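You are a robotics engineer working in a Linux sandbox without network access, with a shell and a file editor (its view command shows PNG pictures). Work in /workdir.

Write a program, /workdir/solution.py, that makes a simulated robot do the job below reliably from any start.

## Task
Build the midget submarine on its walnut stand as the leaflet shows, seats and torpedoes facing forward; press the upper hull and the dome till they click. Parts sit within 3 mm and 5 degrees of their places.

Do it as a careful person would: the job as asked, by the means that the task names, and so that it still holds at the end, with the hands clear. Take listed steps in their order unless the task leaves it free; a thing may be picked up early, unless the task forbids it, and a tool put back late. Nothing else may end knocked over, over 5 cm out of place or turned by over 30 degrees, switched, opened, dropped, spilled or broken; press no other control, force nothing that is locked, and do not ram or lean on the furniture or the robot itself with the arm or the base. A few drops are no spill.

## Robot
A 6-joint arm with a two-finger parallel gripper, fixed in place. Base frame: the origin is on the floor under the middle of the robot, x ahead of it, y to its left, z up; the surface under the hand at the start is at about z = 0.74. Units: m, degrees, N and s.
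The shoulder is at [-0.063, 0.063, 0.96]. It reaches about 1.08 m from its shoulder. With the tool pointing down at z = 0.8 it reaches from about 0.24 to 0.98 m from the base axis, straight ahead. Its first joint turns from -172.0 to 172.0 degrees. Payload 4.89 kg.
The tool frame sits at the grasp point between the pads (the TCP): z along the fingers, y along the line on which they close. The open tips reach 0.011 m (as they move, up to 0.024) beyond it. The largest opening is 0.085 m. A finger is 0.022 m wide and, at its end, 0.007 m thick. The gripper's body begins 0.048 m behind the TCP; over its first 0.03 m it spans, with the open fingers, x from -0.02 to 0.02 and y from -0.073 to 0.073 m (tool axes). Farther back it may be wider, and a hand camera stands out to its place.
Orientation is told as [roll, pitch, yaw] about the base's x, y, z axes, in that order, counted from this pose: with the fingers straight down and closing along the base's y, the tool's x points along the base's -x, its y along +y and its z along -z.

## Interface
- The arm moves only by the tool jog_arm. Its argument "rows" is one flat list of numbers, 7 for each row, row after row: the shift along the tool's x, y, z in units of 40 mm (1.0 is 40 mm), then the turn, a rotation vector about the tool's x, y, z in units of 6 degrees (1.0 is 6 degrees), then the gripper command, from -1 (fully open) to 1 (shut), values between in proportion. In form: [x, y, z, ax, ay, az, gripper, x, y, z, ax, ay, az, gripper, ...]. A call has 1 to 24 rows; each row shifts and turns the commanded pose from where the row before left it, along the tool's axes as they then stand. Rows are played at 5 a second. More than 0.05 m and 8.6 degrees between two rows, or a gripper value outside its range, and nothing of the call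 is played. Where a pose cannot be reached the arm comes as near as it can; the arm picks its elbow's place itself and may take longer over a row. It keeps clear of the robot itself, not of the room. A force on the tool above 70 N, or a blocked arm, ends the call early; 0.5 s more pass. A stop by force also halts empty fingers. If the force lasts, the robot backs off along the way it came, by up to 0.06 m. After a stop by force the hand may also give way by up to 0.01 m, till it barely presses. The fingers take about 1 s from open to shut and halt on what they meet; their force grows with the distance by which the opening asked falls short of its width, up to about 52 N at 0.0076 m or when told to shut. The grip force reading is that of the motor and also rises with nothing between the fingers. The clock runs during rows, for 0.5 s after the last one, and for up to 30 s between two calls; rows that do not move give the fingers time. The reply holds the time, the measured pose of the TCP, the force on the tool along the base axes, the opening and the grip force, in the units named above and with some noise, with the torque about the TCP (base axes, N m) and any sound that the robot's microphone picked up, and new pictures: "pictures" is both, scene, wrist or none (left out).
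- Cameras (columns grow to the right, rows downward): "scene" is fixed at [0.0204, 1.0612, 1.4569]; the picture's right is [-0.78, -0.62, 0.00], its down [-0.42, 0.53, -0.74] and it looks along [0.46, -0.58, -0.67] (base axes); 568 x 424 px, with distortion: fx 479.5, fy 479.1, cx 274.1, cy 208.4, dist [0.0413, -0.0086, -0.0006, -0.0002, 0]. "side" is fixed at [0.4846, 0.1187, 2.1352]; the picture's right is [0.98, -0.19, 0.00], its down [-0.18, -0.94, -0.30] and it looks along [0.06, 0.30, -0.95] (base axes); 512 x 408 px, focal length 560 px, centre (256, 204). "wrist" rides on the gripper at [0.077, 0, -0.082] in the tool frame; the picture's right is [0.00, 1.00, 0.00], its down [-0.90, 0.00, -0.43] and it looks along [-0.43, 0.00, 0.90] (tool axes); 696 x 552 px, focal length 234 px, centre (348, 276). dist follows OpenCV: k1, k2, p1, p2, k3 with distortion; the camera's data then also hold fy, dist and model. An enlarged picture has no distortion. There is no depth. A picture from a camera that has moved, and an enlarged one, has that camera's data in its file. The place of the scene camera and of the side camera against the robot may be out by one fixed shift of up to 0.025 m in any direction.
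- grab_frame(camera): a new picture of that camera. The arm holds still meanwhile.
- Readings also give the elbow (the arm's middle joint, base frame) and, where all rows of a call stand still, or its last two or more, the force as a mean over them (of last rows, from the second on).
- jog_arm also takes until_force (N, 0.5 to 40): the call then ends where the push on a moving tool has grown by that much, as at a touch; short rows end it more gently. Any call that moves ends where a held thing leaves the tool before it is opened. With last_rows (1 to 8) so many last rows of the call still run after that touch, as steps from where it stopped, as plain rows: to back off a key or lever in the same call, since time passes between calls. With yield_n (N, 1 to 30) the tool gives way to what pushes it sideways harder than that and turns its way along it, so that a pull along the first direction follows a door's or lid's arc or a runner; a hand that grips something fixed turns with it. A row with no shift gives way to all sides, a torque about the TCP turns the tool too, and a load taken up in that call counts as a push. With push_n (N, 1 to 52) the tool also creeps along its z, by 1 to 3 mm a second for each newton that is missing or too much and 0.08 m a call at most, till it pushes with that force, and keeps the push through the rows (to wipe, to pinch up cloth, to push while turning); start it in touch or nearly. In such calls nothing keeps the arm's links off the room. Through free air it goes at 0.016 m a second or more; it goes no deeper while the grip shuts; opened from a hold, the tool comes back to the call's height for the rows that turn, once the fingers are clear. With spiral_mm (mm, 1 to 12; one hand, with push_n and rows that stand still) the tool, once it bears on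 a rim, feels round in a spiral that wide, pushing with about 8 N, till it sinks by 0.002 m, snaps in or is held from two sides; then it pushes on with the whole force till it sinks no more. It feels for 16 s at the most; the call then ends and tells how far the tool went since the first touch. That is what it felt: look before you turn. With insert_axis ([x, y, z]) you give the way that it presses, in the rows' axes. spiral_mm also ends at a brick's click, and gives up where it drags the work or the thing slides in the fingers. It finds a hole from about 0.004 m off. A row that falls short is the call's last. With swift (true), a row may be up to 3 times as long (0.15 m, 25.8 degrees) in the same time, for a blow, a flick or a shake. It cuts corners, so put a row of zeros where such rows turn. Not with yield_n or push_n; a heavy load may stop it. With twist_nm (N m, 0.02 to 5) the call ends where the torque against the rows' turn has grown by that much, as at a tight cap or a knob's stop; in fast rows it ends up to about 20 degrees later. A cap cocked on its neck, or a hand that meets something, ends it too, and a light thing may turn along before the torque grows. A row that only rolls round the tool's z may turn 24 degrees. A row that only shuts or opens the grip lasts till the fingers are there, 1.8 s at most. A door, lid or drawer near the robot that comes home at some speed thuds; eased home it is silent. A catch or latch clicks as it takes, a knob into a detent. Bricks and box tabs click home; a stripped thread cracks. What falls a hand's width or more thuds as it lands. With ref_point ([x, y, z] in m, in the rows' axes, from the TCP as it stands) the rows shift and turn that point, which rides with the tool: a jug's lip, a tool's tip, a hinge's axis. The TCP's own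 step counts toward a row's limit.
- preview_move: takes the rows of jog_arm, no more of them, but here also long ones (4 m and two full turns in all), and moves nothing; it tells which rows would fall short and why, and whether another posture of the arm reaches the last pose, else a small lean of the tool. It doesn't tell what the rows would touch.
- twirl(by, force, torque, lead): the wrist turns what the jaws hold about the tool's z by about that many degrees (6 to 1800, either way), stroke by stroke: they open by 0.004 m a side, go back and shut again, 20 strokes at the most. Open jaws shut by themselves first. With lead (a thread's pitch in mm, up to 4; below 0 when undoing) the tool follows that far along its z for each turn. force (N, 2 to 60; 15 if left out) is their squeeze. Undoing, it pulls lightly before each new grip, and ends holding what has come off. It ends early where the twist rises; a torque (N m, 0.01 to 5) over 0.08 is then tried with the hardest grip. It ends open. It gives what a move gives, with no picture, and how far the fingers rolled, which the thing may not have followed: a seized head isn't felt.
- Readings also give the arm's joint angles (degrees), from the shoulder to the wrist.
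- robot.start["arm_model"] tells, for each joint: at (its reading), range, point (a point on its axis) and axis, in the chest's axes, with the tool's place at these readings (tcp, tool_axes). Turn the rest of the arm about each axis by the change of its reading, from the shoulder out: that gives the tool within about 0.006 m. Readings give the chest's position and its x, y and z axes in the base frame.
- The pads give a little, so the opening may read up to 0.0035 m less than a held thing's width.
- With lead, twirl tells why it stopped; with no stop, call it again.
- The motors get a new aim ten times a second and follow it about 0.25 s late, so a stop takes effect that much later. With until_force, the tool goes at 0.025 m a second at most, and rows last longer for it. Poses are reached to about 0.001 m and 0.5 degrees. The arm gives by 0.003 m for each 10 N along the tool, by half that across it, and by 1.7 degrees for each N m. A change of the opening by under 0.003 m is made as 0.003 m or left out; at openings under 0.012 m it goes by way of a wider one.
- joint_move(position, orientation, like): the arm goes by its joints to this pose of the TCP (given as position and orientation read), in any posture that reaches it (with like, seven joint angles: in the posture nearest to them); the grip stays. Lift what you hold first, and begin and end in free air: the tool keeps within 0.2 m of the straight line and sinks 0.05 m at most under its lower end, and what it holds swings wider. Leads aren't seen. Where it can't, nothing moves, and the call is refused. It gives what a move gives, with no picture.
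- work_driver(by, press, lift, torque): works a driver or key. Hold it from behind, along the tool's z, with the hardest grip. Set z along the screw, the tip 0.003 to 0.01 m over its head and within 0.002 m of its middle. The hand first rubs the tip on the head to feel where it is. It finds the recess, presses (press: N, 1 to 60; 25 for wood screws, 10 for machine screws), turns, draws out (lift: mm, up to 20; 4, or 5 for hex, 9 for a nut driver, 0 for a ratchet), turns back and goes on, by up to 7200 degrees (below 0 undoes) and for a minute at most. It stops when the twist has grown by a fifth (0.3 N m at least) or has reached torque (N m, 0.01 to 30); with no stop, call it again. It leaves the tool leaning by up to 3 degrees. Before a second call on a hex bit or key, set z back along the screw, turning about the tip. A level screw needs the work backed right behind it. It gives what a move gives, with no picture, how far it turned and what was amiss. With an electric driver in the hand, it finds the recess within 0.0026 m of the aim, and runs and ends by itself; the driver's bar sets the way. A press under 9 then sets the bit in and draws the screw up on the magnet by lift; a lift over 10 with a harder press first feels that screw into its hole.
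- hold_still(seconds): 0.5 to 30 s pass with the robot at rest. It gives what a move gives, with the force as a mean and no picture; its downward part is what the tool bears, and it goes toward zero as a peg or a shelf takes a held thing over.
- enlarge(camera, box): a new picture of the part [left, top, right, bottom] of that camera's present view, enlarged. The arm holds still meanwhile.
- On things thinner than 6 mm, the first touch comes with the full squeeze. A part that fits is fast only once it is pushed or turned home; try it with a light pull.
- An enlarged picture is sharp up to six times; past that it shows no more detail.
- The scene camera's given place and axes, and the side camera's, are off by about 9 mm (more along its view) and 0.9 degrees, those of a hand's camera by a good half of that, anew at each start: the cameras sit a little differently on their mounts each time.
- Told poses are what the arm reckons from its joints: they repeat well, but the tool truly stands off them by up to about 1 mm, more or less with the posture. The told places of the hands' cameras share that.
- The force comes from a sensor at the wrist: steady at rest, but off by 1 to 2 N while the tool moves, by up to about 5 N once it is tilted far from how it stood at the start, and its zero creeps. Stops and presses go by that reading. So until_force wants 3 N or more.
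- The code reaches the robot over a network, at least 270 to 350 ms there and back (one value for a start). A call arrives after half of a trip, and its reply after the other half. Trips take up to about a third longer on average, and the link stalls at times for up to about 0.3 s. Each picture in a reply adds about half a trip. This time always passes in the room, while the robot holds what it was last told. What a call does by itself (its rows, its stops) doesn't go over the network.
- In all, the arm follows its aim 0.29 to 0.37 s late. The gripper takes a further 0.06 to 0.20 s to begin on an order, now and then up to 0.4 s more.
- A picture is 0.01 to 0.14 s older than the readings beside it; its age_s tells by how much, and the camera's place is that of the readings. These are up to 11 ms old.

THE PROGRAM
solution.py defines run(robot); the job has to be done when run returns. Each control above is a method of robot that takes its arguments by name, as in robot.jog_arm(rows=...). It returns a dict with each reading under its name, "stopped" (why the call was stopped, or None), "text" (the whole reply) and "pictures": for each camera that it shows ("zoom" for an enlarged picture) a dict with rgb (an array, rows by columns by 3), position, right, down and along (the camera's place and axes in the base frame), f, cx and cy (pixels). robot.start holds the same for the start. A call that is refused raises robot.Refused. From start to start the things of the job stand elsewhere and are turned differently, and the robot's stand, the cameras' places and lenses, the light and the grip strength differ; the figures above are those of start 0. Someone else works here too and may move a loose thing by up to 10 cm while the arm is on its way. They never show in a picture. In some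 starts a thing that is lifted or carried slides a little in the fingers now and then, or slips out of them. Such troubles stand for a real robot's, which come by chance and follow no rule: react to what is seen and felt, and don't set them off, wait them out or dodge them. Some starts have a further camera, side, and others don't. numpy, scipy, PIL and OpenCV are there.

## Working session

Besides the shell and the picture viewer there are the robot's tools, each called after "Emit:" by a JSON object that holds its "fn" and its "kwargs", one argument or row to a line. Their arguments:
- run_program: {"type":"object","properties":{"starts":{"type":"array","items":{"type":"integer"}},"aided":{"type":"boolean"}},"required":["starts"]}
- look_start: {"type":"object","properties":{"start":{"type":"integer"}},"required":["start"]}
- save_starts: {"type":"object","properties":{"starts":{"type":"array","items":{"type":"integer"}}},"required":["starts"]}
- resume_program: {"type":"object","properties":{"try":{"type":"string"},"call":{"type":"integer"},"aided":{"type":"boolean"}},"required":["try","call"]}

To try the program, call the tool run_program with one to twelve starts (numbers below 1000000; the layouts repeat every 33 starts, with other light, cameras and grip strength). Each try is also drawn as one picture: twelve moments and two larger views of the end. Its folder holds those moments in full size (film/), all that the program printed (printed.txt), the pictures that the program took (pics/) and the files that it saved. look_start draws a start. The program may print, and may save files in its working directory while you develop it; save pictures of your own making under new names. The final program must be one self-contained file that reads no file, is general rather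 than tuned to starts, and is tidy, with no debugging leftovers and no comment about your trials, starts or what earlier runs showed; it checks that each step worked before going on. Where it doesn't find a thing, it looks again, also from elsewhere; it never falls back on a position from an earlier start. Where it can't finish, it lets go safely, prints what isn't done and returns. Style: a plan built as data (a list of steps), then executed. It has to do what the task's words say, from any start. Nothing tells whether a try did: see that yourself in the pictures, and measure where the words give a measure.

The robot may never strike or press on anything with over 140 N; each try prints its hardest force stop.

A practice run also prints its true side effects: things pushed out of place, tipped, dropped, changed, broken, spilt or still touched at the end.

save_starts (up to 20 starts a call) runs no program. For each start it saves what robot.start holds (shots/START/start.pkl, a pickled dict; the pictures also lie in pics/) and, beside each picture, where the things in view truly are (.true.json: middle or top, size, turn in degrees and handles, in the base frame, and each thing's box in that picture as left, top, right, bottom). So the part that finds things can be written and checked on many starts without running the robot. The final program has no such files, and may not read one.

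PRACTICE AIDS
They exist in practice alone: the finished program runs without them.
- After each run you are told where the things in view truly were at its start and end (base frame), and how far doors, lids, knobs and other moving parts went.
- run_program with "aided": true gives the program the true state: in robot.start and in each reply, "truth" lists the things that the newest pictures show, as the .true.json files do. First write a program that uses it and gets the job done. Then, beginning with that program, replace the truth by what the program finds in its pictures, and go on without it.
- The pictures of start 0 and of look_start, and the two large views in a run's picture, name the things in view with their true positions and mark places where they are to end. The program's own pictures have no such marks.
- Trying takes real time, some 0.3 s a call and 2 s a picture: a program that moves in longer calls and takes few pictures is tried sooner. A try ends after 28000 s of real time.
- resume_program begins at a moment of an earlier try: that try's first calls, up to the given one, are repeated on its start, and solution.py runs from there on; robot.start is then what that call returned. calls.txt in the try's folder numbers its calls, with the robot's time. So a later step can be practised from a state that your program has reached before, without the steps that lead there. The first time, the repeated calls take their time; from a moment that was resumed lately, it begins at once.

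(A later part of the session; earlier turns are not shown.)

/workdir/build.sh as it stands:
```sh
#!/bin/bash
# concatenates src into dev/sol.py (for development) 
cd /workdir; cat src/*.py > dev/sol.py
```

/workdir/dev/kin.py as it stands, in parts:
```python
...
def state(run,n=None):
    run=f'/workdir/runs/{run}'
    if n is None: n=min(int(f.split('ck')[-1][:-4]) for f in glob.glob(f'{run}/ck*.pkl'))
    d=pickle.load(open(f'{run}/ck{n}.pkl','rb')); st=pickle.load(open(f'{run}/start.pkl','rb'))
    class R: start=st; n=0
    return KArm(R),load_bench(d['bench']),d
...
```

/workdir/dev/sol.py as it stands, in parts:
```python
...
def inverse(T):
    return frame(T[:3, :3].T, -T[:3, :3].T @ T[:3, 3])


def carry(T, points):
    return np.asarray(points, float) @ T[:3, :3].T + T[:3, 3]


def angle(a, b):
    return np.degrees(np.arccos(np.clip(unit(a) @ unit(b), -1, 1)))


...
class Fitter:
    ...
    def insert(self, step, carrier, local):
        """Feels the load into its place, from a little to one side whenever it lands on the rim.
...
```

```bash
cat /tmp/dry_a.txt /tmp/dry_b.txt | python3 -c "
import sys,re
for l in sys.stdin:
    if ' left ' in l:
        head=l.split('cpu')[0]; holds=re.findall(r'(\S+?)\(([\d.]+) (\d+)>(-?\d+) y(\S+) w(\d+)\)',l)
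        print(head, len(holds),'carries;',' '.join('%s(%s %s>%s w%s)'%(h[0],h[1],h[2],h[3],h[5]) for h in holds if float(h[1])>7.5 or h[0].startswith('upper') and float(h[1])>2))
    else: print(l.rstrip()[:150])
"
```

```text
036_start3333 left 0 rows 859s  19 carries; battery*(14.9 45>44 w25) tailfi*(26.8 23>23 w12) tailfi*(15.0 51>59 w12)
027_start1 left 0 rows 778s  17 carries; battery*(14.0 44>45 w25)
038_start6008 left 0 rows 817s  19 carries; battery*(14.0 45>45 w25) dome*(45.8 39>45 w21)
036_start3336 left 0 rows 790s  17 carries; seat*(16.5 45>46 w25) tailfi*(14.5 5>3 w28) tailfi(8.5 56>45 w28)
027_start4 left 0 rows 759s  17 carries; battery*(14.1 45>45 w25)
038_start6011 left 0 rows 825s  19 carries; battery*(14.0 45>44 w25) battery*(14.0 45>45 w25)
034_start3339 left 0 rows 818s  18 carries; battery*(14.0 45>44 w25) battery*(14.8 0>0 w27) battery*(9.6 45>44 w27)
027_start7 left 0 rows 765s  17 carries; engine*(9.7 45>45 w35)
038_start6014 left 0 rows 783s  17 carries; dome*(17.9 13>60 w21)
     hidden seat
periscope: there is no way to hold it
periscope: there is no way to hold it
periscope: there is no way to hold it
periscope: there is no way to hold it
periscope: there is no way to hold it
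026_start9 left 5 rows 679s  14 carries; battery*(14.0 44>45 w25)
028_start3310 left 0 rows 804s  16 carries; dome*(49.7 26>60 w21)
038_start6017 left 0 rows 831s  21 carries; battery*(13.9 44>44 w25) seat*(12.7 16>14 w25) seat*(8.9 18>45 w21)
036_start3345 left 0 rows 776s  16 carries; battery*(9.7 0>0 w25)
036_start3346 left 0 rows 745s  14 carries; 
038_start6020 left 0 rows 751s  18 carries; battery*(9.7 0>0 w25)
030_start3315 left 0 rows 852s  19 carries; battery*(14.1 45>44 w25) dome*(46.0 40>44 w21)
036_start3349 left 0 rows 769s  16 carries; seat*(11.9 1>1 w25)
038_start6023 left 0 rows 814s  18 carries; motor(8.2 59>30 w21) engine*(14.9 0>0 w35) engine*(9.7 45>44 w35) bowcas*(14.7 0>0 w12) bowcas(8.7 60>30 w61)
030_start3318 left 0 rows 760s  18 carries; battery*(10.7 29>60 w27)
036_start3352 left 0 rows 804s  19 carries; battery*(15.1 2>0 w27) battery*(9.7 45>44 w27)
038_start6026 left 0 rows 849s  21 carries; battery*(14.0 45>44 w25) battery*(14.9 1>0 w27) battery*(9.7 45>45 w27) bowcas*(14.8 1>0 w12) bowcas(8.8 59>29 w61)
030_start3321 left 0 rows 765s  16 carries; engine*(7.6 29>30 w25)
029_start3322 left 0 rows 776s  17 carries; dome*(14.3 40>45 w21)
     hidden dome
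038_start6029 left 0 rows 839s  15 carries; namepla*(36.1 41>44 w70) namepla(12.0 44>45 w70) battery*(14.1 45>45 w25)
030_start3324 left 0 rows 773s  18 carries; tailfi*(19.8 9>11 w28) tailfi(13.5 56>44 w28)
029_start3326 left 0 rows 815s  18 carries; battery*(14.0 45>44 w25) seat*(16.8 2>60 w25) seat(7.6 29>59 w21)
027_start27 left 0 rows 761s  15 carries; conning*(17.7 0>0 w38) conning(9.1 44>44 w82)
029_start3329 left 0 rows 768s  17 carries; battery*(14.0 45>44 w25)
```

```bash
cd /workdir/dev; cat > /tmp/a.py <<'EOF'
import sys; sys.path.insert(0,'/workdir/dev')
from kin import *
arm,bench,d=state('026_start9')
M=inverse(bench.mat)
for t in bench.things+bench.fixtures[1:]:
    print(t.kind.name, carry(M,t.middle).round(), 'tilt %d'%angle(t.pose[:3,2],Z), 'z %.0f..%.0f'%(carry(M,t.points)[:,2].min(),carry(M,t.points)[:,2].max()), round(t.worth,2))
EOF
python /tmp/a.py; ls /workdir/runs | grep -E "start(9|3309|5025|3342)$"; python3 -c "
print([s for s in [0,1,2,4,5,7,9,10,12,13,23,27,3300,3302,3303,3306,3308,3310,3311]+list(range(3314,3323))+[3324,3325,3326]+list(range(3328,3334))+[3336,3339,3341,3344,3345,3346,3347,3349,3352,3353]+list(range(5000,5008))+list(range(6008,6030,3)) if s%33==9]); print([(s,s%33) for s in range(5000,5033)])"
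```

```text
stand [-0. 31. 23.] tilt 0 z -0..46 0.46
lower hull [-193. -112.   20.] tilt 0 z -0..41 0.83
upper hull [ 190. -130.   17.] tilt 0 z -1..34 0.62
torpedo [-112.  151.   14.] tilt 0 z 4..23 0.69
torpedo [112. 151.  14.] tilt 0 z 4..24 0.65
conning tower [356. -24.  19.] tilt 0 z -0..38 0.96
battery [-360.   48.   14.] tilt 0 z 0..27 1.06
battery [-181.  -21.   12.] tilt 179 z -2..25 0.88
motor [-255.  -16.   15.] tilt 1 z -0..29 0.94
engine [-235.   75.   15.] tilt 0 z -0..29 0.83
seat [-290.  100.   14.] tilt 2 z -0..29 0.74
seat [-186.   56.   14.] tilt 0 z -0..29 0.71
nameplate [150. -65.  13.] tilt 3 z 1..25 0.78
propeller [ 76. -46.  14.] tilt 1 z -1..29 0.86
bulkhead [-325.  150.   16.] tilt 0 z 0..32 0.77
bulkhead [-255.  150.   16.] tilt 0 z -0..32 0.71
bow casing [187. -40.   6.] tilt 1 z -0..13 0.76
tail fin [264. -38.  17.] tilt 0 z -0..34 0.8
dome [207.  52.  11.] tilt 1 z -0..21 0.87
air mast [190.  91.  22.] tilt 0 z 0..45 0.68
periscope [207. 290.  30.] tilt 44 z 4..56 0.32
fixture [-37. 305. 135.] tilt 0 z -11..282 0.0
fixture [151. -68.   4.] tilt 0 z 0..8 0.0
fixture [292.  78.   7.] tilt 0 z 0..14 0.0
fixture [347.  79.   7.] tilt 0 z 0..14 0.0
fixture [282. 127.   4.] tilt 0 z 0..8 0.0
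fixture [-150.  141.    7.] tilt 0 z 0..14 0.0
fixture [-60. 141.   7.] tilt 0 z 0..14 0.0
fixture [ 73. 141.   7.] tilt 0 z 0..14 0.0
fixture [164. 143.   7.] tilt 0 z 0..14 0.0
fixture [-324.  152.    6.] tilt 0 z 0..11 0.0
fixture [-254.  152.    6.] tilt 0 z 0..11 0.0
fixture [282. 159.   4.] tilt 0 z 0..8 0.0
005_start9
006_start9
007_start9
008_start9
009_start9
010_start9
011_start9
012_start9
013_start9
014_start9
015_start9
016_start9
017_start9
018_start9
019_start9
020_start9
021_start9
022_start9
023_start9
024_start9
025_start9
026_start9
[9]
[(5000, 17), (5001, 18), (5002, 19), (5003, 20), (5004, 21), (5005, 22), (5006, 23), (5007, 24), (5008, 25), (5009, 26), (5010, 27), (5011, 28), (5012, 29), (5013, 30), (5014, 31), (5015, 32), (5016, 0), (5017, 1), (5018, 2), (5019, 3), (5020, 4), (5021, 5), (5022, 6), (5023, 7), (5024, 8), (5025, 9), (5026, 10), (5027, 11), (5028, 12), (5029, 13), (5030, 14), (5031, 15), (5032, 16)]
```

```bash
cd /workdir; ./build.sh && cp dev/sol.py solution.py && cp dev/sol.py dev/solution_v039.py && python -c "import solution"
```

```text
(no output)
```

Emit:
{"fn": "run_program", "kwargs": {
  "starts": [5008,5009,5010,5011,5012,5013,5014,5015]
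}}

```text
start 5008: the program ran to its end; ended at 1622 s after 732 calls; force stops 0; side effects: none; picture: runs/039_start5008/film.png
truly, at the start (base frame, m): lower hull middle [0.235, 0.635, 0.77], turned -45.0 degrees; blue electric motor middle [0.2, 0.794, 0.764], turned -172.0 degrees; green diesel engine middle [0.404, 0.757, 0.764], turned 13.0 degrees; cream bulkhead middle [0.376, 0.864, 0.766], turned -45.0 degrees; crew seat middle [0.308, 0.985, 0.754], turned -68.0 degrees; red battery bank middle [0.288, 0.747, 0.762], turned -33.0 degrees; cream bulkhead middle [0.327, 0.914, 0.766], turned -45.0 degrees; crew seat middle [0.251, 0.899, 0.764], turned 76.0 degrees; red battery bank middle [0.192, 0.874, 0.758], turned -80.0 degrees; conning tower middle [0.639, 0.485, 0.769], turned -70.0 degrees; silver periscope middle [0.709, 0.426, 0.785], turned -45.0 degrees; black air mast middle [0.778, 0.51, 0.762], turned 172.0 degrees; bow casing middle [0.61, 0.363, 0.756], turned 150.0 degrees; tail fin middle [0.823, 0.45, 0.767], turned -174.0 degrees; ring propeller middle [0.535, 0.446, 0.764], turned 128.0 degrees; red-nosed torpedo middle [0.478, 0.762, 0.765], turned -45.0 degrees
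truly, at the end (base frame, m): lower hull middle [0.474, 0.611, 0.807], turned -45.0 degrees; blue electric motor middle [0.429, 0.655, 0.823], turned 135.0 degrees; green diesel engine middle [0.453, 0.633, 0.823], turned -45.0 degrees; cream bulkhead middle [0.47, 0.616, 0.825], turned -45.0 degrees; crew seat middle [0.499, 0.587, 0.823], turned -45.0 degrees; red battery bank middle [0.525, 0.561, 0.822], turned -45.0 degrees; cream bulkhead middle [0.511, 0.575, 0.825], turned -45.0 degrees; crew seat middle [0.481, 0.605, 0.823], turned -45.0 degrees; red battery bank middle [0.547, 0.539, 0.821], turned -45.0 degrees; conning tower middle [0.488, 0.598, 0.867], turned -45.0 degrees; silver periscope middle [0.507, 0.579, 0.901], turned -46.0 degrees; black air mast middle [0.468, 0.619, 0.888], turned 173.0 degrees; bow casing middle [0.546, 0.54, 0.855], turned -45.0 degrees; tail fin middle [0.384, 0.701, 0.856], turned -45.0 degrees; ring propeller middle [0.359, 0.726, 0.818], turned 135.0 degrees; red-nosed torpedo middle [0.453, 0.565, 0.806], turned -45.0 degrees
propeller: the fingers met something on their way
The submarine is built.

start 5009: the program ran to its end; ended at 1769 s after 756 calls; force stops 0; side effects: none; picture: runs/039_start5009/film.png
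truly, at the start (base frame, m): lower hull middle [0.27, 0.6, 0.77], turned -45.0 degrees; blue electric motor middle [0.336, 0.953, 0.758], turned -79.0 degrees; green diesel engine middle [0.293, 0.812, 0.764], turned 169.0 degrees; cream bulkhead middle [0.412, 0.829, 0.766], turned -45.0 degrees; crew seat middle [0.297, 0.73, 0.764], turned 120.0 degrees; red battery bank middle [0.419, 0.721, 0.762], turned 6.0 degrees; cream bulkhead middle [0.362, 0.878, 0.766], turned -45.0 degrees; crew seat middle [0.211, 0.865, 0.75], turned -66.0 degrees; red battery bank middle [0.366, 0.648, 0.762], turned 22.0 degrees; conning tower middle [0.678, 0.294, 0.769], turned -49.0 degrees; silver periscope middle [0.744, 0.39, 0.785], turned -45.0 degrees; black air mast middle [0.788, 0.393, 0.772], turned 55.0 degrees; bow casing middle [0.837, 0.385, 0.756], turned -115.0 degrees; tail fin middle [0.63, 0.418, 0.767], turned -66.0 degrees; ring propeller middle [0.751, 0.345, 0.764], turned -58.0 degrees; red-nosed torpedo middle [0.513, 0.727, 0.765], turned -45.0 degrees
truly, at the end (base frame, m): lower hull middle [0.51, 0.575, 0.807], turned -45.0 degrees; blue electric motor middle [0.466, 0.62, 0.823], turned -45.0 degrees; green diesel engine middle [0.489, 0.597, 0.823], turned 135.0 degrees; cream bulkhead middle [0.506, 0.58, 0.825], turned -45.0 degrees; crew seat middle [0.517, 0.568, 0.823], turned -46.0 degrees; red battery bank middle [0.582, 0.503, 0.821], turned -45.0 degrees; cream bulkhead middle [0.547, 0.538, 0.825], turned -45.0 degrees; crew seat middle [0.535, 0.551, 0.823], turned -45.0 degrees; red battery bank middle [0.561, 0.524, 0.822], turned -45.0 degrees; conning tower middle [0.524, 0.562, 0.867], turned -45.0 degrees; silver periscope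 middle [0.543, 0.542, 0.901], turned -60.0 degrees; black air mast middle [0.504, 0.582, 0.888], turned 57.0 degrees; bow casing middle [0.581, 0.504, 0.855], turned -45.0 degrees; tail fin middle [0.42, 0.665, 0.856], turned -45.0 degrees; ring propeller middle [0.395, 0.691, 0.818], turned -45.0 degrees; red-nosed torpedo middle [0.49, 0.529, 0.806], turned -45.0 degrees
conning tower: it slipped out of the fingers
The submarine is built.

start 5010: the program ran to its end; ended at 1601 s after 681 calls; force stops 0; side effects: none; picture: runs/039_start5010/film.png
truly, at the start (base frame, m): lower hull middle [0.305, 0.494, 0.77], turned -45.0 degrees; blue electric motor middle [0.384, 0.545, 0.764], turned 135.0 degrees; green diesel engine middle [0.322, 0.619, 0.764], turned -57.0 degrees; cream bulkhead middle [0.447, 0.723, 0.766], turned -45.0 degrees; crew seat middle [0.443, 0.61, 0.764], turned -133.0 degrees; red battery bank middle [0.389, 0.632, 0.762], turned -134.0 degrees; cream bulkhead middle [0.397, 0.772, 0.766], turned -45.0 degrees; crew seat middle [0.454, 0.658, 0.764], turned -91.0 degrees; red battery bank middle [0.329, 0.76, 0.762], turned -56.0 degrees; conning tower middle [0.87, 0.207, 0.755], turned 49.0 degrees; silver periscope middle [0.779, 0.284, 0.785], turned -45.0 degrees; black air mast middle [0.911, 0.293, 0.772], turned -18.0 degrees; bow casing middle [0.692, 0.269, 0.756], turned -29.0 degrees; tail fin middle [0.728, 0.129, 0.767], turned 82.0 degrees; ring propeller middle [0.646, 0.223, 0.764], turned 67.0 degrees; red-nosed torpedo middle [0.549, 0.621, 0.765], turned -45.0 degrees
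truly, at the end (base frame, m): lower hull middle [0.546, 0.471, 0.807], turned -45.0 degrees; blue electric motor middle [0.501, 0.515, 0.823], turned 135.0 degrees; green diesel engine middle [0.525, 0.492, 0.823], turned -45.0 degrees; cream bulkhead middle [0.542, 0.475, 0.825], turned -45.0 degrees; crew seat middle [0.553, 0.464, 0.823], turned -45.0 degrees; red battery bank middle [0.596, 0.42, 0.822], turned -45.0 degrees; cream bulkhead middle [0.582, 0.434, 0.825], turned -45.0 degrees; crew seat middle [0.571, 0.446, 0.823], turned -45.0 degrees; red battery bank middle [0.619, 0.399, 0.821], turned -45.0 degrees; conning tower middle [0.559, 0.457, 0.867], turned -45.0 degrees; silver periscope middle [0.579, 0.438, 0.901], turned -57.0 degrees; black air mast middle [0.54, 0.478, 0.888], turned -16.0 degrees; bow casing middle [0.617, 0.399, 0.855], turned -45.0 degrees; tail fin middle [0.456, 0.56, 0.856], turned -45.0 degrees; ring propeller middle [0.431, 0.586, 0.818], turned -45.0 degrees; red-nosed torpedo middle [0.526, 0.423, 0.806], turned -45.0 degrees
The submarine is built.

start 5011: the program ran to its end; ended at 1583 s after 678 calls; force stops 0; side effects: none; picture: runs/039_start5011/film.png
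truly, at the start (base frame, m): lower hull middle [0.376, 0.564, 0.77], turned -45.0 degrees; blue electric motor middle [0.443, 0.648, 0.764], turned -42.0 degrees; green diesel engine middle [0.308, 0.782, 0.759], turned -58.0 degrees; cream bulkhead middle [0.518, 0.793, 0.766], turned -45.0 degrees; crew seat middle [0.436, 0.728, 0.764], turned 67.0 degrees; red battery bank middle [0.4, 0.781, 0.762], turned -127.0 degrees; cream bulkhead middle [0.468, 0.843, 0.766], turned -45.0 degrees; crew seat middle [0.322, 0.808, 0.751], turned 151.0 degrees; red battery bank middle [0.472, 0.682, 0.762], turned 155.0 degrees; conning tower middle [0.743, 0.285, 0.769], turned -45.0 degrees; silver periscope middle [0.85, 0.355, 0.785], turned -45.0 degrees; black air mast middle [0.842, 0.259, 0.772], turned -101.0 degrees; bow casing middle [0.666, 0.591, 0.756], turned -39.0 degrees; tail fin middle [0.799, 0.352, 0.767], turned -33.0 degrees; ring propeller middle [0.854, 0.431, 0.764], turned -32.0 degrees; red-nosed torpedo middle [0.619, 0.692, 0.765], turned -45.0 degrees
truly, at the end (base frame, m): lower hull middle [0.616, 0.542, 0.807], turned -45.0 degrees; blue electric motor middle [0.571, 0.586, 0.823], turned -45.0 degrees; green diesel engine middle [0.595, 0.563, 0.823], turned -45.0 degrees; cream bulkhead middle [0.612, 0.546, 0.825], turned -45.0 degrees; crew seat middle [0.623, 0.535, 0.823], turned -45.0 degrees; red battery bank middle [0.689, 0.47, 0.821], turned -45.0 degrees; cream bulkhead middle [0.653, 0.505, 0.825], turned -45.0 degrees; crew seat middle [0.642, 0.517, 0.823], turned -45.0 degrees; red battery bank middle [0.666, 0.492, 0.822], turned 135.0 degrees; conning tower middle [0.63, 0.529, 0.867], turned -45.0 degrees;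 silver periscope middle [0.649, 0.509, 0.901], turned -60.0 degrees; black air mast middle [0.61, 0.549, 0.888], turned -100.0 degrees; bow casing middle [0.688, 0.471, 0.855], turned -44.0 degrees; tail fin middle [0.526, 0.631, 0.856], turned -45.0 degrees; ring propeller middle [0.501, 0.657, 0.818], turned -45.0 degrees; red-nosed torpedo middle [0.596, 0.495, 0.806], turned -45.0 degrees
The submarine is built.

start 5012: the program ran to its end; ended at 1506 s after 633 calls; force stops 0; side effects: none; picture: runs/039_start5012/film.png
truly, at the start (base frame, m): lower hull middle [0.305, 0.494, 0.77], turned -45.0 degrees; blue electric motor middle [0.454, 0.598, 0.764], turned 93.0 degrees; green diesel engine middle [0.308, 0.74, 0.764], turned -114.0 degrees; cream bulkhead middle [0.447, 0.723, 0.766], turned -45.0 degrees; crew seat middle [0.373, 0.622, 0.764], turned -15.0 degrees; red battery bank middle [0.32, 0.655, 0.762], turned 69.0 degrees; cream bulkhead middle [0.397, 0.772, 0.766], turned -45.0 degrees; crew seat middle [0.39, 0.56, 0.764], turned 26.0 degrees; red battery bank middle [0.392, 0.818, 0.762], turned -1.0 degrees; conning tower middle [0.799, 0.196, 0.769], turned -146.0 degrees; silver periscope middle [0.779, 0.284, 0.785], turned -45.0 degrees; black air mast middle [0.911, 0.298, 0.772], turned 88.0 degrees; bow casing middle [0.678, 0.305, 0.756], turned 118.0 degrees; tail fin middle [0.656, 0.239, 0.767], turned -108.0 degrees; ring propeller middle [0.667, 0.204, 0.756], turned -135.0 degrees; red-nosed torpedo middle [0.549, 0.621, 0.765], turned -45.0 degrees
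truly, at the end (base frame, m): lower hull middle [0.546, 0.471, 0.807], turned -45.0 degrees; blue electric motor middle [0.501, 0.515, 0.823], turned 135.0 degrees; green diesel engine middle [0.525, 0.492, 0.823], turned -45.0 degrees; cream bulkhead middle [0.542, 0.475, 0.825], turned -45.0 degrees; crew seat middle [0.571, 0.447, 0.823], turned -45.0 degrees; red battery bank middle [0.597, 0.421, 0.822], turned 135.0 degrees; cream bulkhead middle [0.583, 0.435, 0.825], turned -45.0 degrees; crew seat middle [0.553, 0.464, 0.823], turned -45.0 degrees; red battery bank middle [0.618, 0.399, 0.821], turned -45.0 degrees; conning tower middle [0.559, 0.458, 0.867], turned -44.0 degrees; silver periscope middle [0.579, 0.439, 0.901], turned -18.0 degrees; black air mast middle [0.539, 0.478, 0.888], turned 88.0 degrees; bow casing middle [0.617, 0.4, 0.855], turned -45.0 degrees; tail fin middle [0.456, 0.561, 0.856], turned -45.0 degrees; ring propeller middle [0.43, 0.586, 0.818], turned -45.0 degrees; red-nosed torpedo middle [0.593, 0.492, 0.806], turned -45.0 degrees
The submarine is built.

start 5013: the program ran to its end; ended at 5466 s after 2320 calls; force stops 0; side effects: none; picture: runs/039_start5013/film.png
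truly, at the start (base frame, m): lower hull middle [0.305, 0.635, 0.77], turned -45.0 degrees; blue electric motor middle [0.381, 0.715, 0.764], turned -124.0 degrees; green diesel engine middle [0.31, 0.781, 0.764], turned -114.0 degrees; cream bulkhead middle [0.447, 0.864, 0.766], turned -45.0 degrees; crew seat middle [0.276, 0.915, 0.753], turned 12.0 degrees; red battery bank middle [0.381, 0.969, 0.762], turned -83.0 degrees; cream bulkhead middle [0.397, 0.914, 0.766], turned -45.0 degrees; crew seat middle [0.362, 0.809, 0.764], turned -42.0 degrees; red battery bank middle [0.421, 0.774, 0.762], turned 76.0 degrees; conning tower middle [0.866, 0.475, 0.769], turned -168.0 degrees; silver periscope middle [0.779, 0.426, 0.785], turned -45.0 degrees; black air mast middle [0.605, 0.447, 0.772], turned 159.0 degrees; bow casing middle [0.685, 0.471, 0.756], turned 104.0 degrees; tail fin middle [0.75, 0.295, 0.767], turned -3.0 degrees; ring propeller middle [0.826, 0.362, 0.764], turned 122.0 degrees; red-nosed torpedo middle [0.549, 0.762, 0.765], turned -45.0 degrees
truly, at the end (base frame, m): lower hull middle [0.543, 0.612, 0.807], turned -45.0 degrees; blue electric motor middle [0.498, 0.656, 0.823], turned -45.0 degrees; green diesel engine middle [0.522, 0.633, 0.823], turned -45.0 degrees; cream bulkhead middle [0.539, 0.617, 0.825], turned -45.0 degrees; crew seat middle [0.568, 0.588, 0.823], turned -45.0 degrees; red battery bank middle [0.615, 0.541, 0.821], turned -45.0 degrees; cream bulkhead middle [0.58, 0.576, 0.825], turned -45.0 degrees; crew seat middle [0.55, 0.605, 0.823], turned -45.0 degrees; red battery bank middle [0.593, 0.562, 0.822], turned 135.0 degrees; conning tower middle [0.556, 0.599, 0.867], turned -44.0 degrees;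 silver periscope middle [0.502, 0.347, 0.756], turned 29.0 degrees; black air mast middle [0.604, 0.331, 0.756], turned 56.0 degrees; bow casing middle [0.615, 0.542, 0.855], turned -45.0 degrees; tail fin middle [0.453, 0.702, 0.856], turned -45.0 degrees; ring propeller middle [0.826, 0.362, 0.764], turned 122.0 degrees; red-nosed torpedo middle [0.549, 0.763, 0.765], turned -45.0 degrees
tail fin: it slipped out of the fingers
dome: the conning tower is not where it should be
dome: the upper hull is not where it should be
dome: the conning tower is not where it should be
dome: the conning tower is not where it should be
dome: the conning tower is not where it should be
dome: the conning tower is not where it should be
dome: the conning tower is not where it should be
dome: the upper hull is not where it should be
dome: the air mast has left its place
air mast: the periscope has left its place
air mast: the air mast is not in sight
air mast: the air mast is not in sight
air mast: the air mast is not in sight
air mast: it has slid too far in the fingers
air mast: the upper hull is not where it should be
air mast: the upper hull is not where it should be
air mast: the upper hull is not where it should be
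air mast: the upper hull is not where it should be
air mast: the upper hull is not where it should be
air mast: the conning tower has left its place
Not done: air mast, periscope, dome, propeller, port torpedo, starboard torpedo.

start 5014: the program ran to its end; ended at 1586 s after 677 calls; force stops 0; side effects: none; picture: runs/039_start5014/film.png
truly, at the start (base frame, m): lower hull middle [0.27, 0.529, 0.77], turned -45.0 degrees; blue electric motor middle [0.383, 0.665, 0.764], turned 136.0 degrees; green diesel engine middle [0.42, 0.694, 0.764], turned -136.0 degrees; cream bulkhead middle [0.412, 0.758, 0.766], turned -45.0 degrees; crew seat middle [0.249, 0.798, 0.751], turned -23.0 degrees; red battery bank middle [0.36, 0.605, 0.762], turned 23.0 degrees; cream bulkhead middle [0.362, 0.808, 0.766], turned -45.0 degrees; crew seat middle [0.215, 0.733, 0.764], turned 171.0 degrees; red battery bank middle [0.333, 0.732, 0.762], turned 151.0 degrees; conning tower middle [0.49, 0.392, 0.769], turned -45.0 degrees; silver periscope middle [0.744, 0.32, 0.785], turned -45.0 degrees; black air mast middle [0.696, 0.187, 0.772], turned 176.0 degrees; bow casing middle [0.696, 0.348, 0.756], turned 138.0 degrees; tail fin middle [0.6, 0.333, 0.767], turned -51.0 degrees; ring propeller middle [0.848, 0.33, 0.764], turned -107.0 degrees; red-nosed torpedo middle [0.513, 0.656, 0.765], turned -45.0 degrees
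truly, at the end (base frame, m): lower hull middle [0.512, 0.506, 0.807], turned -45.0 degrees; blue electric motor middle [0.467, 0.551, 0.823], turned 135.0 degrees; green diesel engine middle [0.49, 0.528, 0.823], turned 135.0 degrees; cream bulkhead middle [0.507, 0.511, 0.825], turned -45.0 degrees; crew seat middle [0.536, 0.482, 0.823], turned -45.0 degrees; red battery bank middle [0.562, 0.456, 0.822], turned -45.0 degrees; cream bulkhead middle [0.548, 0.47, 0.825], turned -45.0 degrees; crew seat middle [0.519, 0.5, 0.823], turned -45.0 degrees; red battery bank middle [0.583, 0.435, 0.821], turned 135.0 degrees; conning tower middle [0.525, 0.493, 0.867], turned -45.0 degrees; silver periscope middle [0.545, 0.474, 0.901], turned -47.0 degrees; black air mast middle [0.505, 0.514, 0.888], turned 177.0 degrees; bow casing middle [0.583, 0.435, 0.855], turned -45.0 degrees; tail fin middle [0.422, 0.596, 0.856], turned -45.0 degrees; ring propeller middle [0.396, 0.622, 0.818], turned 135.0 degrees; red-nosed torpedo middle [0.491, 0.46, 0.806], turned -45.0 degrees
The submarine is built.

start 5015: the program ran to its end; ended at 3141 s after 1395 calls; force stops 0; side effects: none; picture: runs/039_start5015/film.png
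truly, at the start (base frame, m): lower hull middle [0.293, 0.652, 0.77], turned -47.0 degrees; blue electric motor middle [0.419, 0.781, 0.764], turned -118.0 degrees; green diesel engine middle [0.478, 0.734, 0.764], turned -163.0 degrees; cream bulkhead middle [0.518, 0.793, 0.766], turned -45.0 degrees; crew seat middle [0.429, 0.847, 0.764], turned 152.0 degrees; red battery bank middle [0.535, 0.701, 0.762], turned 44.0 degrees; cream bulkhead middle [0.468, 0.843, 0.766], turned -45.0 degrees; crew seat middle [0.353, 0.804, 0.764], turned -79.0 degrees; red battery bank middle [0.465, 0.5, 0.762], turned -45.0 degrees; conning tower middle [0.796, 0.424, 0.769], turned -137.0 degrees; silver periscope middle [0.85, 0.355, 0.785], turned -45.0 degrees; black air mast middle [0.965, 0.348, 0.772], turned 30.0 degrees; bow casing middle [0.524, 0.417, 0.756], turned 165.0 degrees; tail fin middle [0.739, 0.284, 0.767], turned 44.0 degrees; ring propeller middle [0.953, 0.453, 0.746], turned 116.0 degrees; red-nosed torpedo middle [0.619, 0.692, 0.765], turned -45.0 degrees
truly, at the end (base frame, m): lower hull middle [0.616, 0.542, 0.807], turned -45.0 degrees; blue electric motor middle [0.571, 0.586, 0.823], turned -45.0 degrees; green diesel engine middle [0.595, 0.563, 0.823], turned 135.0 degrees; cream bulkhead middle [0.612, 0.546, 0.825], turned -45.0 degrees; crew seat middle [0.624, 0.535, 0.823], turned -45.0 degrees; red battery bank middle [0.689, 0.47, 0.821], turned -45.0 degrees; cream bulkhead middle [0.653, 0.505, 0.825], turned -45.0 degrees; crew seat middle [0.641, 0.517, 0.823], turned -45.0 degrees; red battery bank middle [0.666, 0.492, 0.822], turned -45.0 degrees; conning tower middle [0.63, 0.529, 0.867], turned -45.0 degrees; silver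 periscope middle [0.649, 0.509, 0.901], turned -29.0 degrees; black air mast middle [0.609, 0.549, 0.888], turned -38.0 degrees; bow casing middle [0.688, 0.471, 0.855], turned -45.0 degrees; tail fin middle [0.526, 0.632, 0.856], turned -45.0 degrees; ring propeller middle [0.953, 0.453, 0.746], turned 116.0 degrees; red-nosed torpedo middle [0.619, 0.692, 0.765], turned -45.0 degrees
upper hull: it slipped out of the fingers
air mast: it slipped out of the fingers
propeller: there is no way to hold it
propeller: there is no way to hold it
propeller: there is no way to hold it
propeller: there is no way to hold it
propeller: there is no way to hold it
propeller: there is no way to hold it
propeller: there is no way to hold it
propeller: there is no way to hold it
propeller: there is no way to hold it
propeller: there is no way to hold it
propeller: there is no way to hold it
propeller: there is no way to hold it
Not done: propeller, port torpedo, starboard torpedo.
```

```bash
cd /workdir; cat dev/bycall.py; ls runs/039_start5013 | head; ls runs/039_start5013/pics | wc -l; head -3 runs/039_start5013/calls.txt | cut -c1-300
```

```text
"""pictures by call number: bycall.py rundir scale cols call..."""
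import sys,glob,cv2,numpy as np
d,s,c=sys.argv[1],float(sys.argv[2]),int(sys.argv[3])
calls=[l.split() for l in open(f'/workdir/runs/{d}/calls.txt')]
num=lambda f:int(f.split('/')[-1].split('_')[0])
fs=sorted(glob.glob(f'/workdir/runs/{d}/pics/*_zoom.png'),key=num); en=[int(cl[0]) for cl in calls if cl[3]=='enlarge']; m=dict(zip(en[::-1],fs[::-1]))
ims=[]
for k in map(int,sys.argv[4:]):
    im=cv2.resize(cv2.imread(m[k]),(int(696*s),int(552*s)),interpolation=cv2.INTER_AREA); cv2.putText(im,str(k),(4,16),0,.5,(255,0,255),2); ims.append(im)
while len(ims)%c: ims.append(ims[0]*0)
cv2.imwrite('/tmp/a.png',np.vstack([np.hstack(ims[i:i+c]) for i in range(0,len(ims),c)]))
calls.txt
film
film.png
pics
printed.txt
solution.py
2232
1 3.4 s jog_arm
2 3.8 s enlarge
3 4.5 s enlarge
```

View /workdir/runs/039_start5013/film.png

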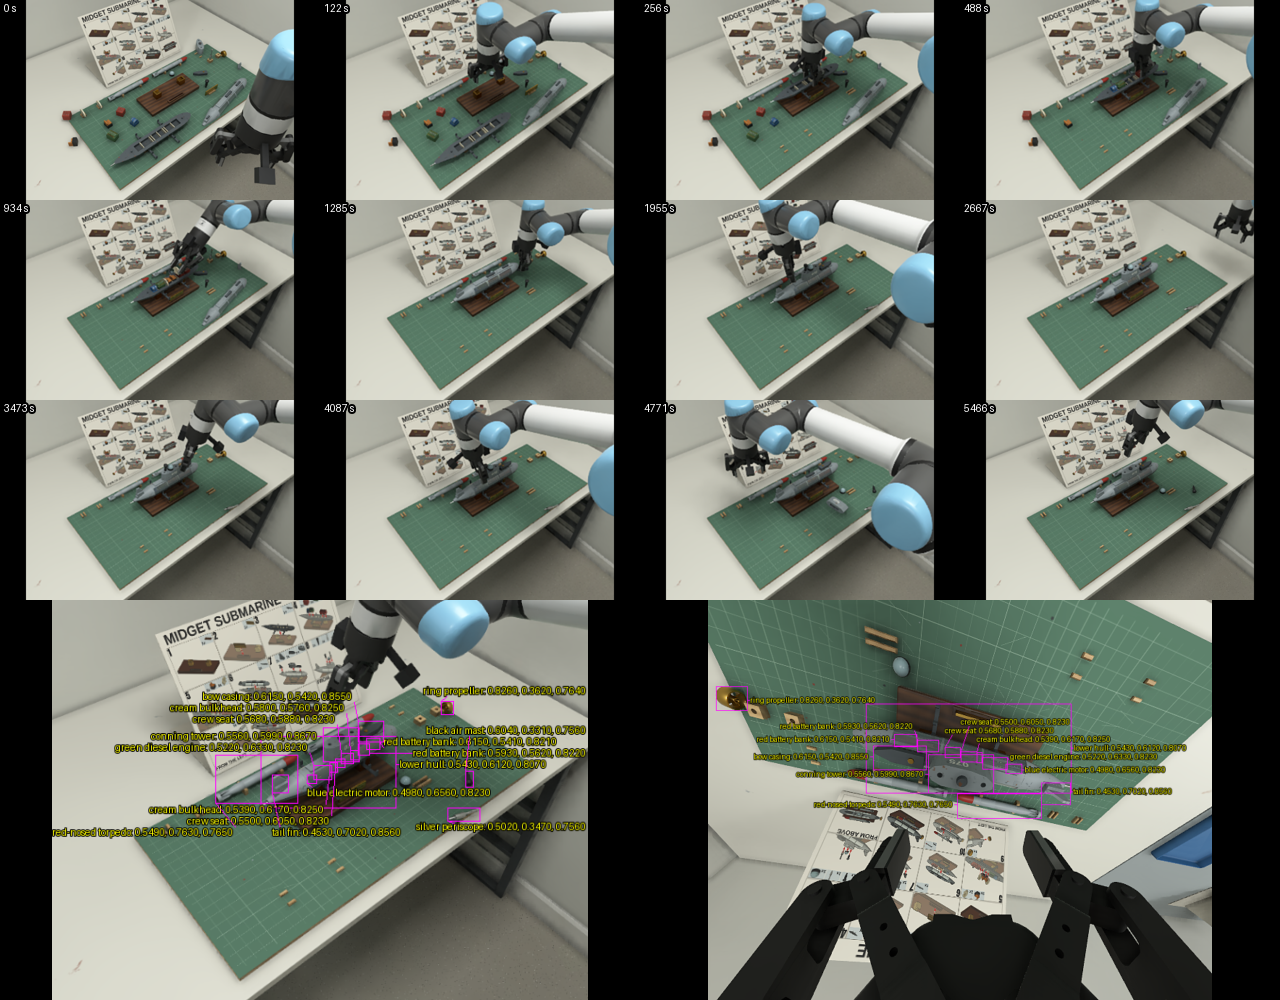

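View /workdir/runs/039_start5015/film.png

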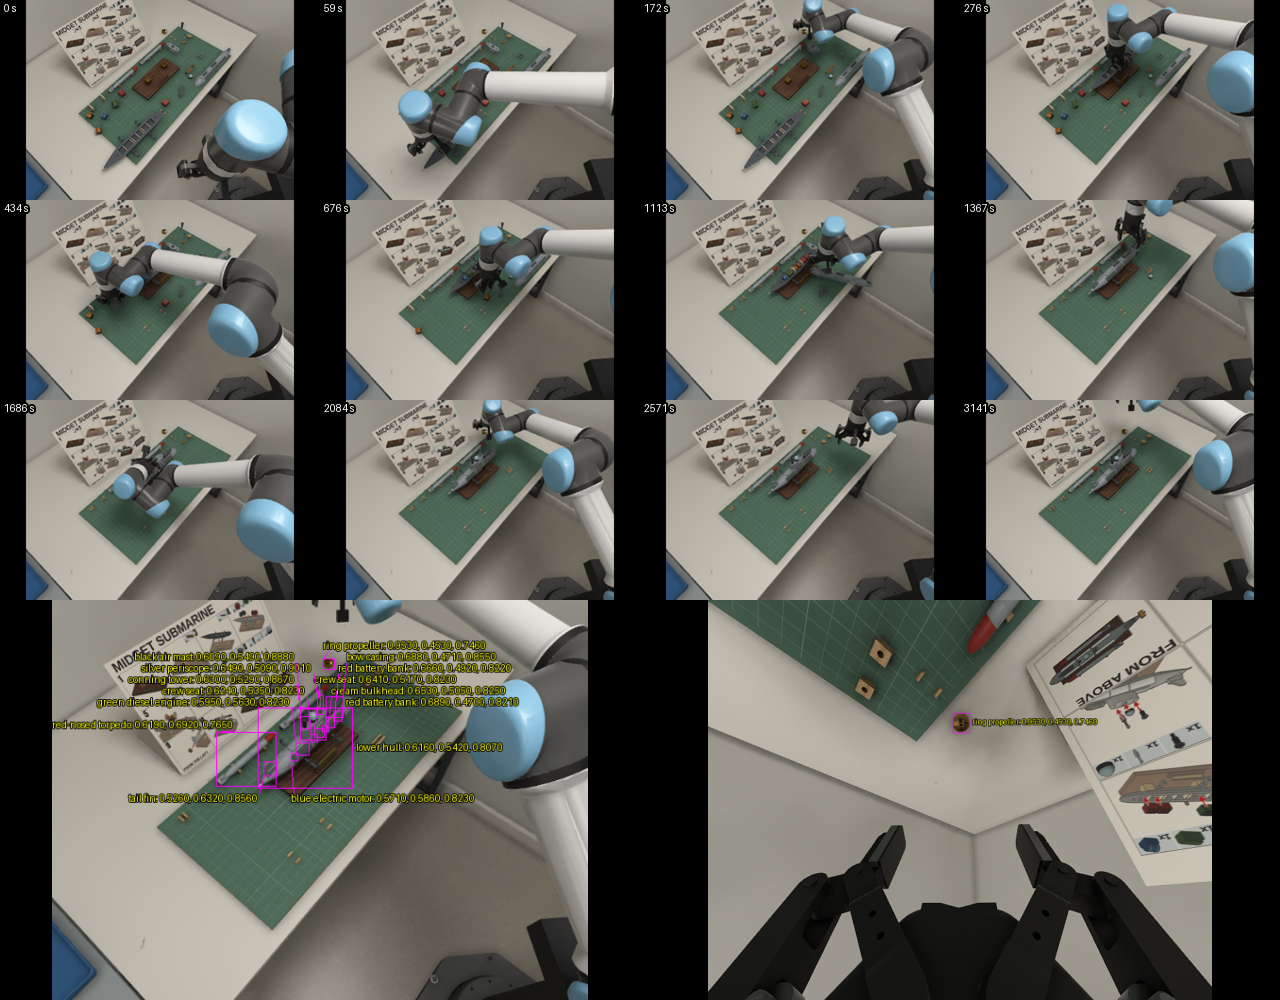

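```bash
cd /workdir; cat runs/039_start5013/printed.txt | head -5; awk '{print $1,$2,$4}' runs/039_start5013/calls.txt | awk '$2>1380 && $2<1800' | awk '{printf "%s:%s%s ", $1, int($2), ($3=="enlarge"?"E":"")}'; echo; sed -n 600,603p runs/039_start5013/calls.txt; ls runs/039_start5013/pics | sed -n 1,6p; ls runs/039_start5013/film
```

```text
tail fin: it slipped out of the fingers
dome: the conning tower is not where it should be
dome: the upper hull is not where it should be
dome: the conning tower is not where it should be
dome: the conning tower is not where it should be
592:1383 593:1383E 594:1389 595:1389E 596:1393 597:1393E 598:1399 599:1401 600:1402E 601:1406 602:1412 603:1414 604:1414E 605:1417 606:1419 607:1422 608:1426 609:1426E 610:1427E 611:1429 612:1434 613:1436 614:1438 615:1439 616:1441 617:1443 618:1445 619:1447 620:1450 621:1450E 622:1455 623:1455E 624:1459 625:1460E 626:1464 627:1464E 628:1468 629:1472 630:1472E 631:1475 632:1477 633:1480 634:1484 635:1484E 636:1485E 637:1487 638:1489 639:1491 640:1493 641:1494 642:1496 643:1501 644:1503 645:1504 646:1506 647:1508 648:1509 649:1511 650:1513 651:1515 652:1516E 653:1520 654:1521E 655:1524 656:1525E 657:1530 658:1531E 659:1536 660:1542 661:1543 662:1544E 663:1547 664:1549 665:1551 666:1557 667:1557E 668:1558E 669:1560 670:1564 671:1566 672:1568 673:1569 674:1571 675:1572 676:1574 677:1578 678:1578E 679:1583 680:1583E 681:1586 682:1587E 683:1591 684:1591E 685:1595 686:1596E 687:1601 688:1601E 689:1602E 690:1604 691:1605E 692:1605E 693:1608 694:1608E 695:1609E 696:1611 697:1612E 698:1612E 699:1615 700:1615E 701:1616E 702:1618 703:1619E 704:1619E 705:1623 706:1623E 707:1624E 708:1626 709:1626E 710:1627E 711:1630 712:1631E 713:1631E 714:1634 715:1634E 716:1635E 717:1668 718:1668E 719:1674 720:1674E 721:1680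 722:1680E 723:1683 724:1684E 725:1690 726:1692 727:1693E 728:1697 729:1697E 730:1703 731:1704 732:1705E 733:1735 734:1735E 735:1740 736:1741E 737:1747 738:1751 739:1751E 740:1755 741:1755E 742:1762 743:1763E 744:1767 745:1767E 746:1772 747:1772E 748:1777 749:1777E 750:1783 751:1783E 752:1788 753:1788E 754:1792 755:1792E 756:1796 757:1796E 
600 1402.1 s enlarge
601 1406.5 s jog_arm
602 1412.3 s jog_arm
603 1414.5 s jog_arm
000_scene.json
000_scene.png
000_side.json
000_side.png
000_wrist.json
000_wrist.png
00_0s.png
01_122s.png
02_256s.png
03_488s.png
04_934s.png
05_1285s.png
06_1955s.png
07_2667s.png
08_3473s.png
09_4087s.png
10_4771s.png
11_5466s.png
```

```bash
cd /workdir; python dev/bycall.py 039_start5013 0.5 4 652 654 662 667 668 678 680 682 684 686 718 720
```

```text
(no output)
```

View /tmp/a.png

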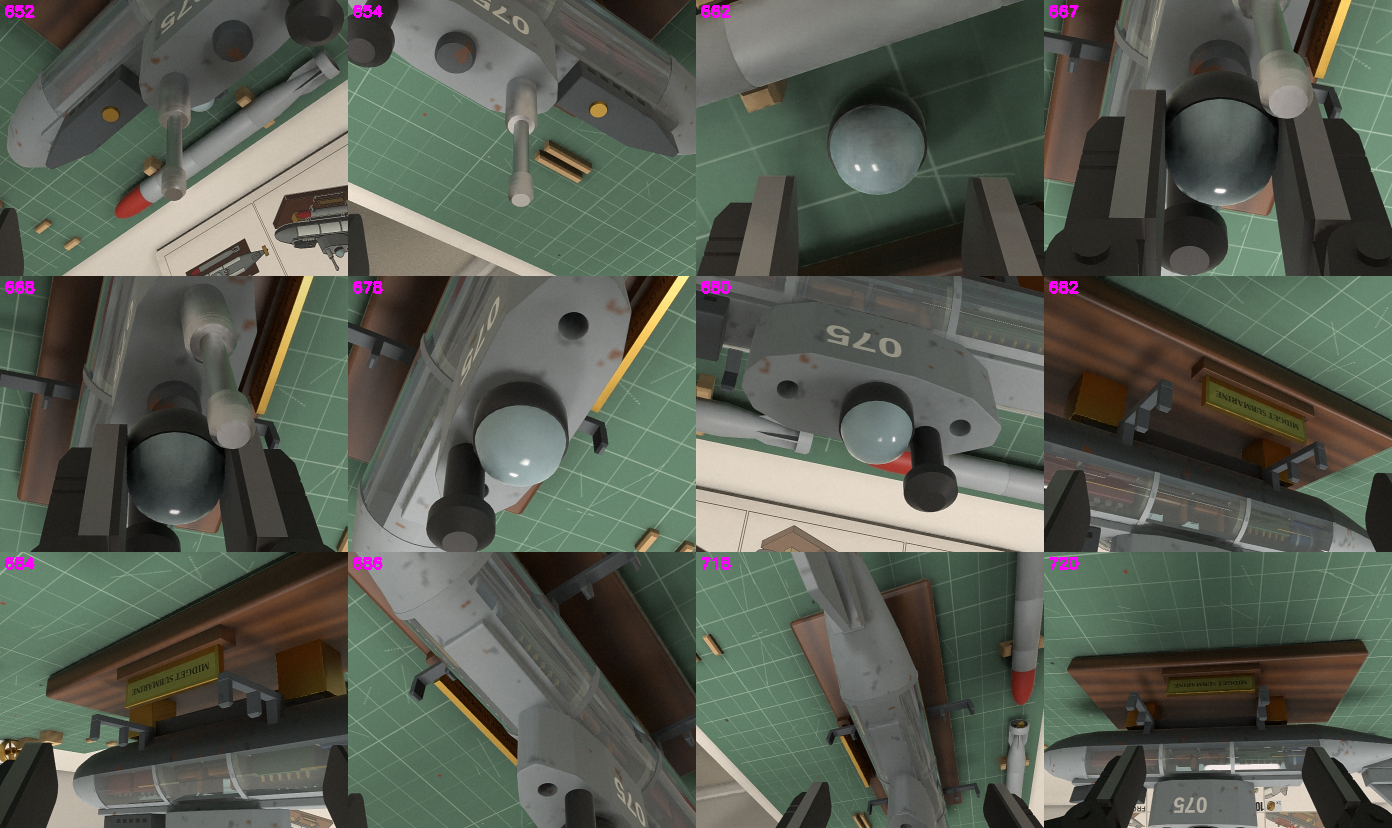

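```bash
cd /workdir; cat src/30_arm.py | sed -n 75,182p; cat dev/p.sh dev/q.sh
```

```text
    Rows shift the commanded pose, which the tool reaches only to about a millimetre; the aim is the
    running estimate of that pose.
    """

    def __init__(self, robot):
        self.robot, self.linkage, self.clicks = robot, Linkage(robot.start), 0
        self.note(robot.start)
        self.asked, self.aim, self.steady = self.opening, self.pose, 0
        self.load = self.hold = None

    @property
    def load_pose(self):
        return self.pose @ inverse(self.hold)

    def note(self, reply):
        R = Rotation.from_euler("xyz", reply["orientation"], degrees=True).as_matrix() @ DOWN
        self.pose = frame(R, 1000 * np.array(reply["position"]))
        self.opening = 1000 * reply["opening"]
        self.force = np.array(reply["wrist_force"])
        self.clicks += any(sound in str(reply.get("heard")) for sound in ("snap", "click"))
        self.reply = reply
        return reply

    def line(self, A, B, step=45.0, degrees=7.6):
        """The poses after A on the way to B, a row apart."""
        a, b = self.linkage.solve(np.array([A, B]))[0]
        count = max(1, int(np.ceil(max(apart(A, B)[0] / step, np.abs(b - a)[4:].max() / degrees))))
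        while True:
            poses = self.linkage.blend(A, B, np.arange(1, count + 1) / count)
            if max(apart(P, Q)[1] for P, Q in zip([A] + poses, poses)) <= degrees:
                return poses
            count += 1

    def play(self, poses, rest=0, **options):
        """Sends poses as rows, each told from the one before; returns why it was stopped, if it was."""
        poses = [self.aim, *poses]
        poses += poses[-1:] * rest
        grip = float(np.clip(1 - 2 * self.asked / FULL_OPENING, -1, 1))
        steps = [inverse(A) @ B for A, B in zip(poses, poses[1:])]
        rows = [[*step[:3, 3] / 40, *np.degrees(spin_vector(step)) / 6, grip] for step in steps]
        for first in range(0, len(rows), ROWS_PER_CALL):
            chunk = np.ravel(rows[first:first + ROWS_PER_CALL]).tolist()
            try:
                stopped = self.note(self.robot.jog_arm(rows=chunk, **options))["stopped"]
            except self.robot.Refused as refusal:
                self.aim = self.pose
                raise Trouble(f"the move was refused: {refusal}") from None
            if stopped:
                break
        if stopped or np.any(np.greater(apart(poses[-1], self.pose), (2, 1))):
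            self.aim, self.steady = self.pose, 0
        else:
            self.steady = 0 if apart(poses[0], poses[-1])[0] > 60 else min(self.steady + 1, 4)
            self.aim = between(poses[-1], self.pose, 1 / (self.steady + 1))
        if self.load and (self.opening < self.asked + 1.5 or "left the tool" in (stopped or "")):
            self.load = None
            raise Trouble("it slipped out of the fingers")
        return stopped

    def move(self, *goals, step=45.0):
        """Goes through free air, from goal to goal."""
        poses = [self.aim]
        for goal in goals:
            if np.any(np.greater(apart(poses[-1], goal), 0.02)):
                poses += self.line(poses[-1], goal, step) + [goal]
        stopped = self.play(poses[1:] or goals[-1:])
        if stopped or np.any(np.greater(apart(self.pose, goals[-1]), (8, 3))):
            raise Trouble(stopped or "the arm fell short of its aim")

    def settle(self, goal, way, points, tolerance):
        """Comes at a pose anew till some points of the tool's frame are that close to their lines along the way."""
        for attempt in range(10):
            errors = np.cross(carry(self.pose, points) - carry(goal, points), way)
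            if np.linalg.norm(errors, axis=1).max() < tolerance * (1 + attempt / 8):
                break
            aside = shift(3.5 * unit(np.cross(way, RANDOM.normal(size=3))) - 4 * way)
            askew = turn(RANDOM.normal(size=3), 1.2 * (np.ptp(points, axis=0).max() > 80))
            if stopped := self.play([*self.line(self.aim, aside @ goal @ askew, 12), goal], rest=2):
                raise Trouble(stopped)

    def feel(self, goal, force, step):
        """Goes slowly towards a pose; tells whether it met something on the way."""
        return bool(self.play(self.line(self.aim, goal, step), rest=1, until_force=force))

    def press(self, way, force, free, reach):
        """Pushes with up to a force over the free reading and within a reach, till it clicks, and eases off.

        Returns the pose at the hardest push.
        """
        def felt():
            return (free - self.force) @ way

        start, clicks = self.pose, self.clicks
        for _ in range(12):
            if felt() > force - 1.5 or self.clicks > clicks or (self.pose - start)[:3, 3] @ way > reach:
                break
            self.play(self.line(self.aim, shift(way * np.clip(GIVE * (force - felt()), 1.2, 3)) @ self.aim, 1.5), rest=2)
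        deepest = self.pose
        for _ in range(6):
            if felt() < 3:
                break
            self.play(self.line(self.aim, shift(-way * max(GIVE * felt(), 1.2)) @ self.aim, 3), rest=2)
        return deepest

    def set_opening(self, opening):
        self.asked = float(np.clip(opening, 0, FULL_OPENING))
        self.play([], rest=2)
#!/bin/bash
# print a run's log without the noise; third argument: further pattern to leave out
d=$(ls -d /workdir/runs/${1}); sed 's/the force on the tool changed by.*got//' $d/log.txt | grep -v "stopped in row [0-9]*:  \[\]" | grep -Ev "${3:-xxxxx}" | sed -E 's/\[ +/[/g; s/ +\]/]/g; s/([0-9.]) +/\1 /g' | cut -c1-${2:-200}
#!/bin/bash
# just the troubles of a run
/workdir/dev/p.sh $1 ${2:-130} "^    (sight|measure|align|square|load|held|SLID)|checkpoint|^  (in|press|seated|rocked|RESULT|force)|^TAKE.*final 1|ODD|^   #" | sed -E 's/ tip .*#/ #/'
```

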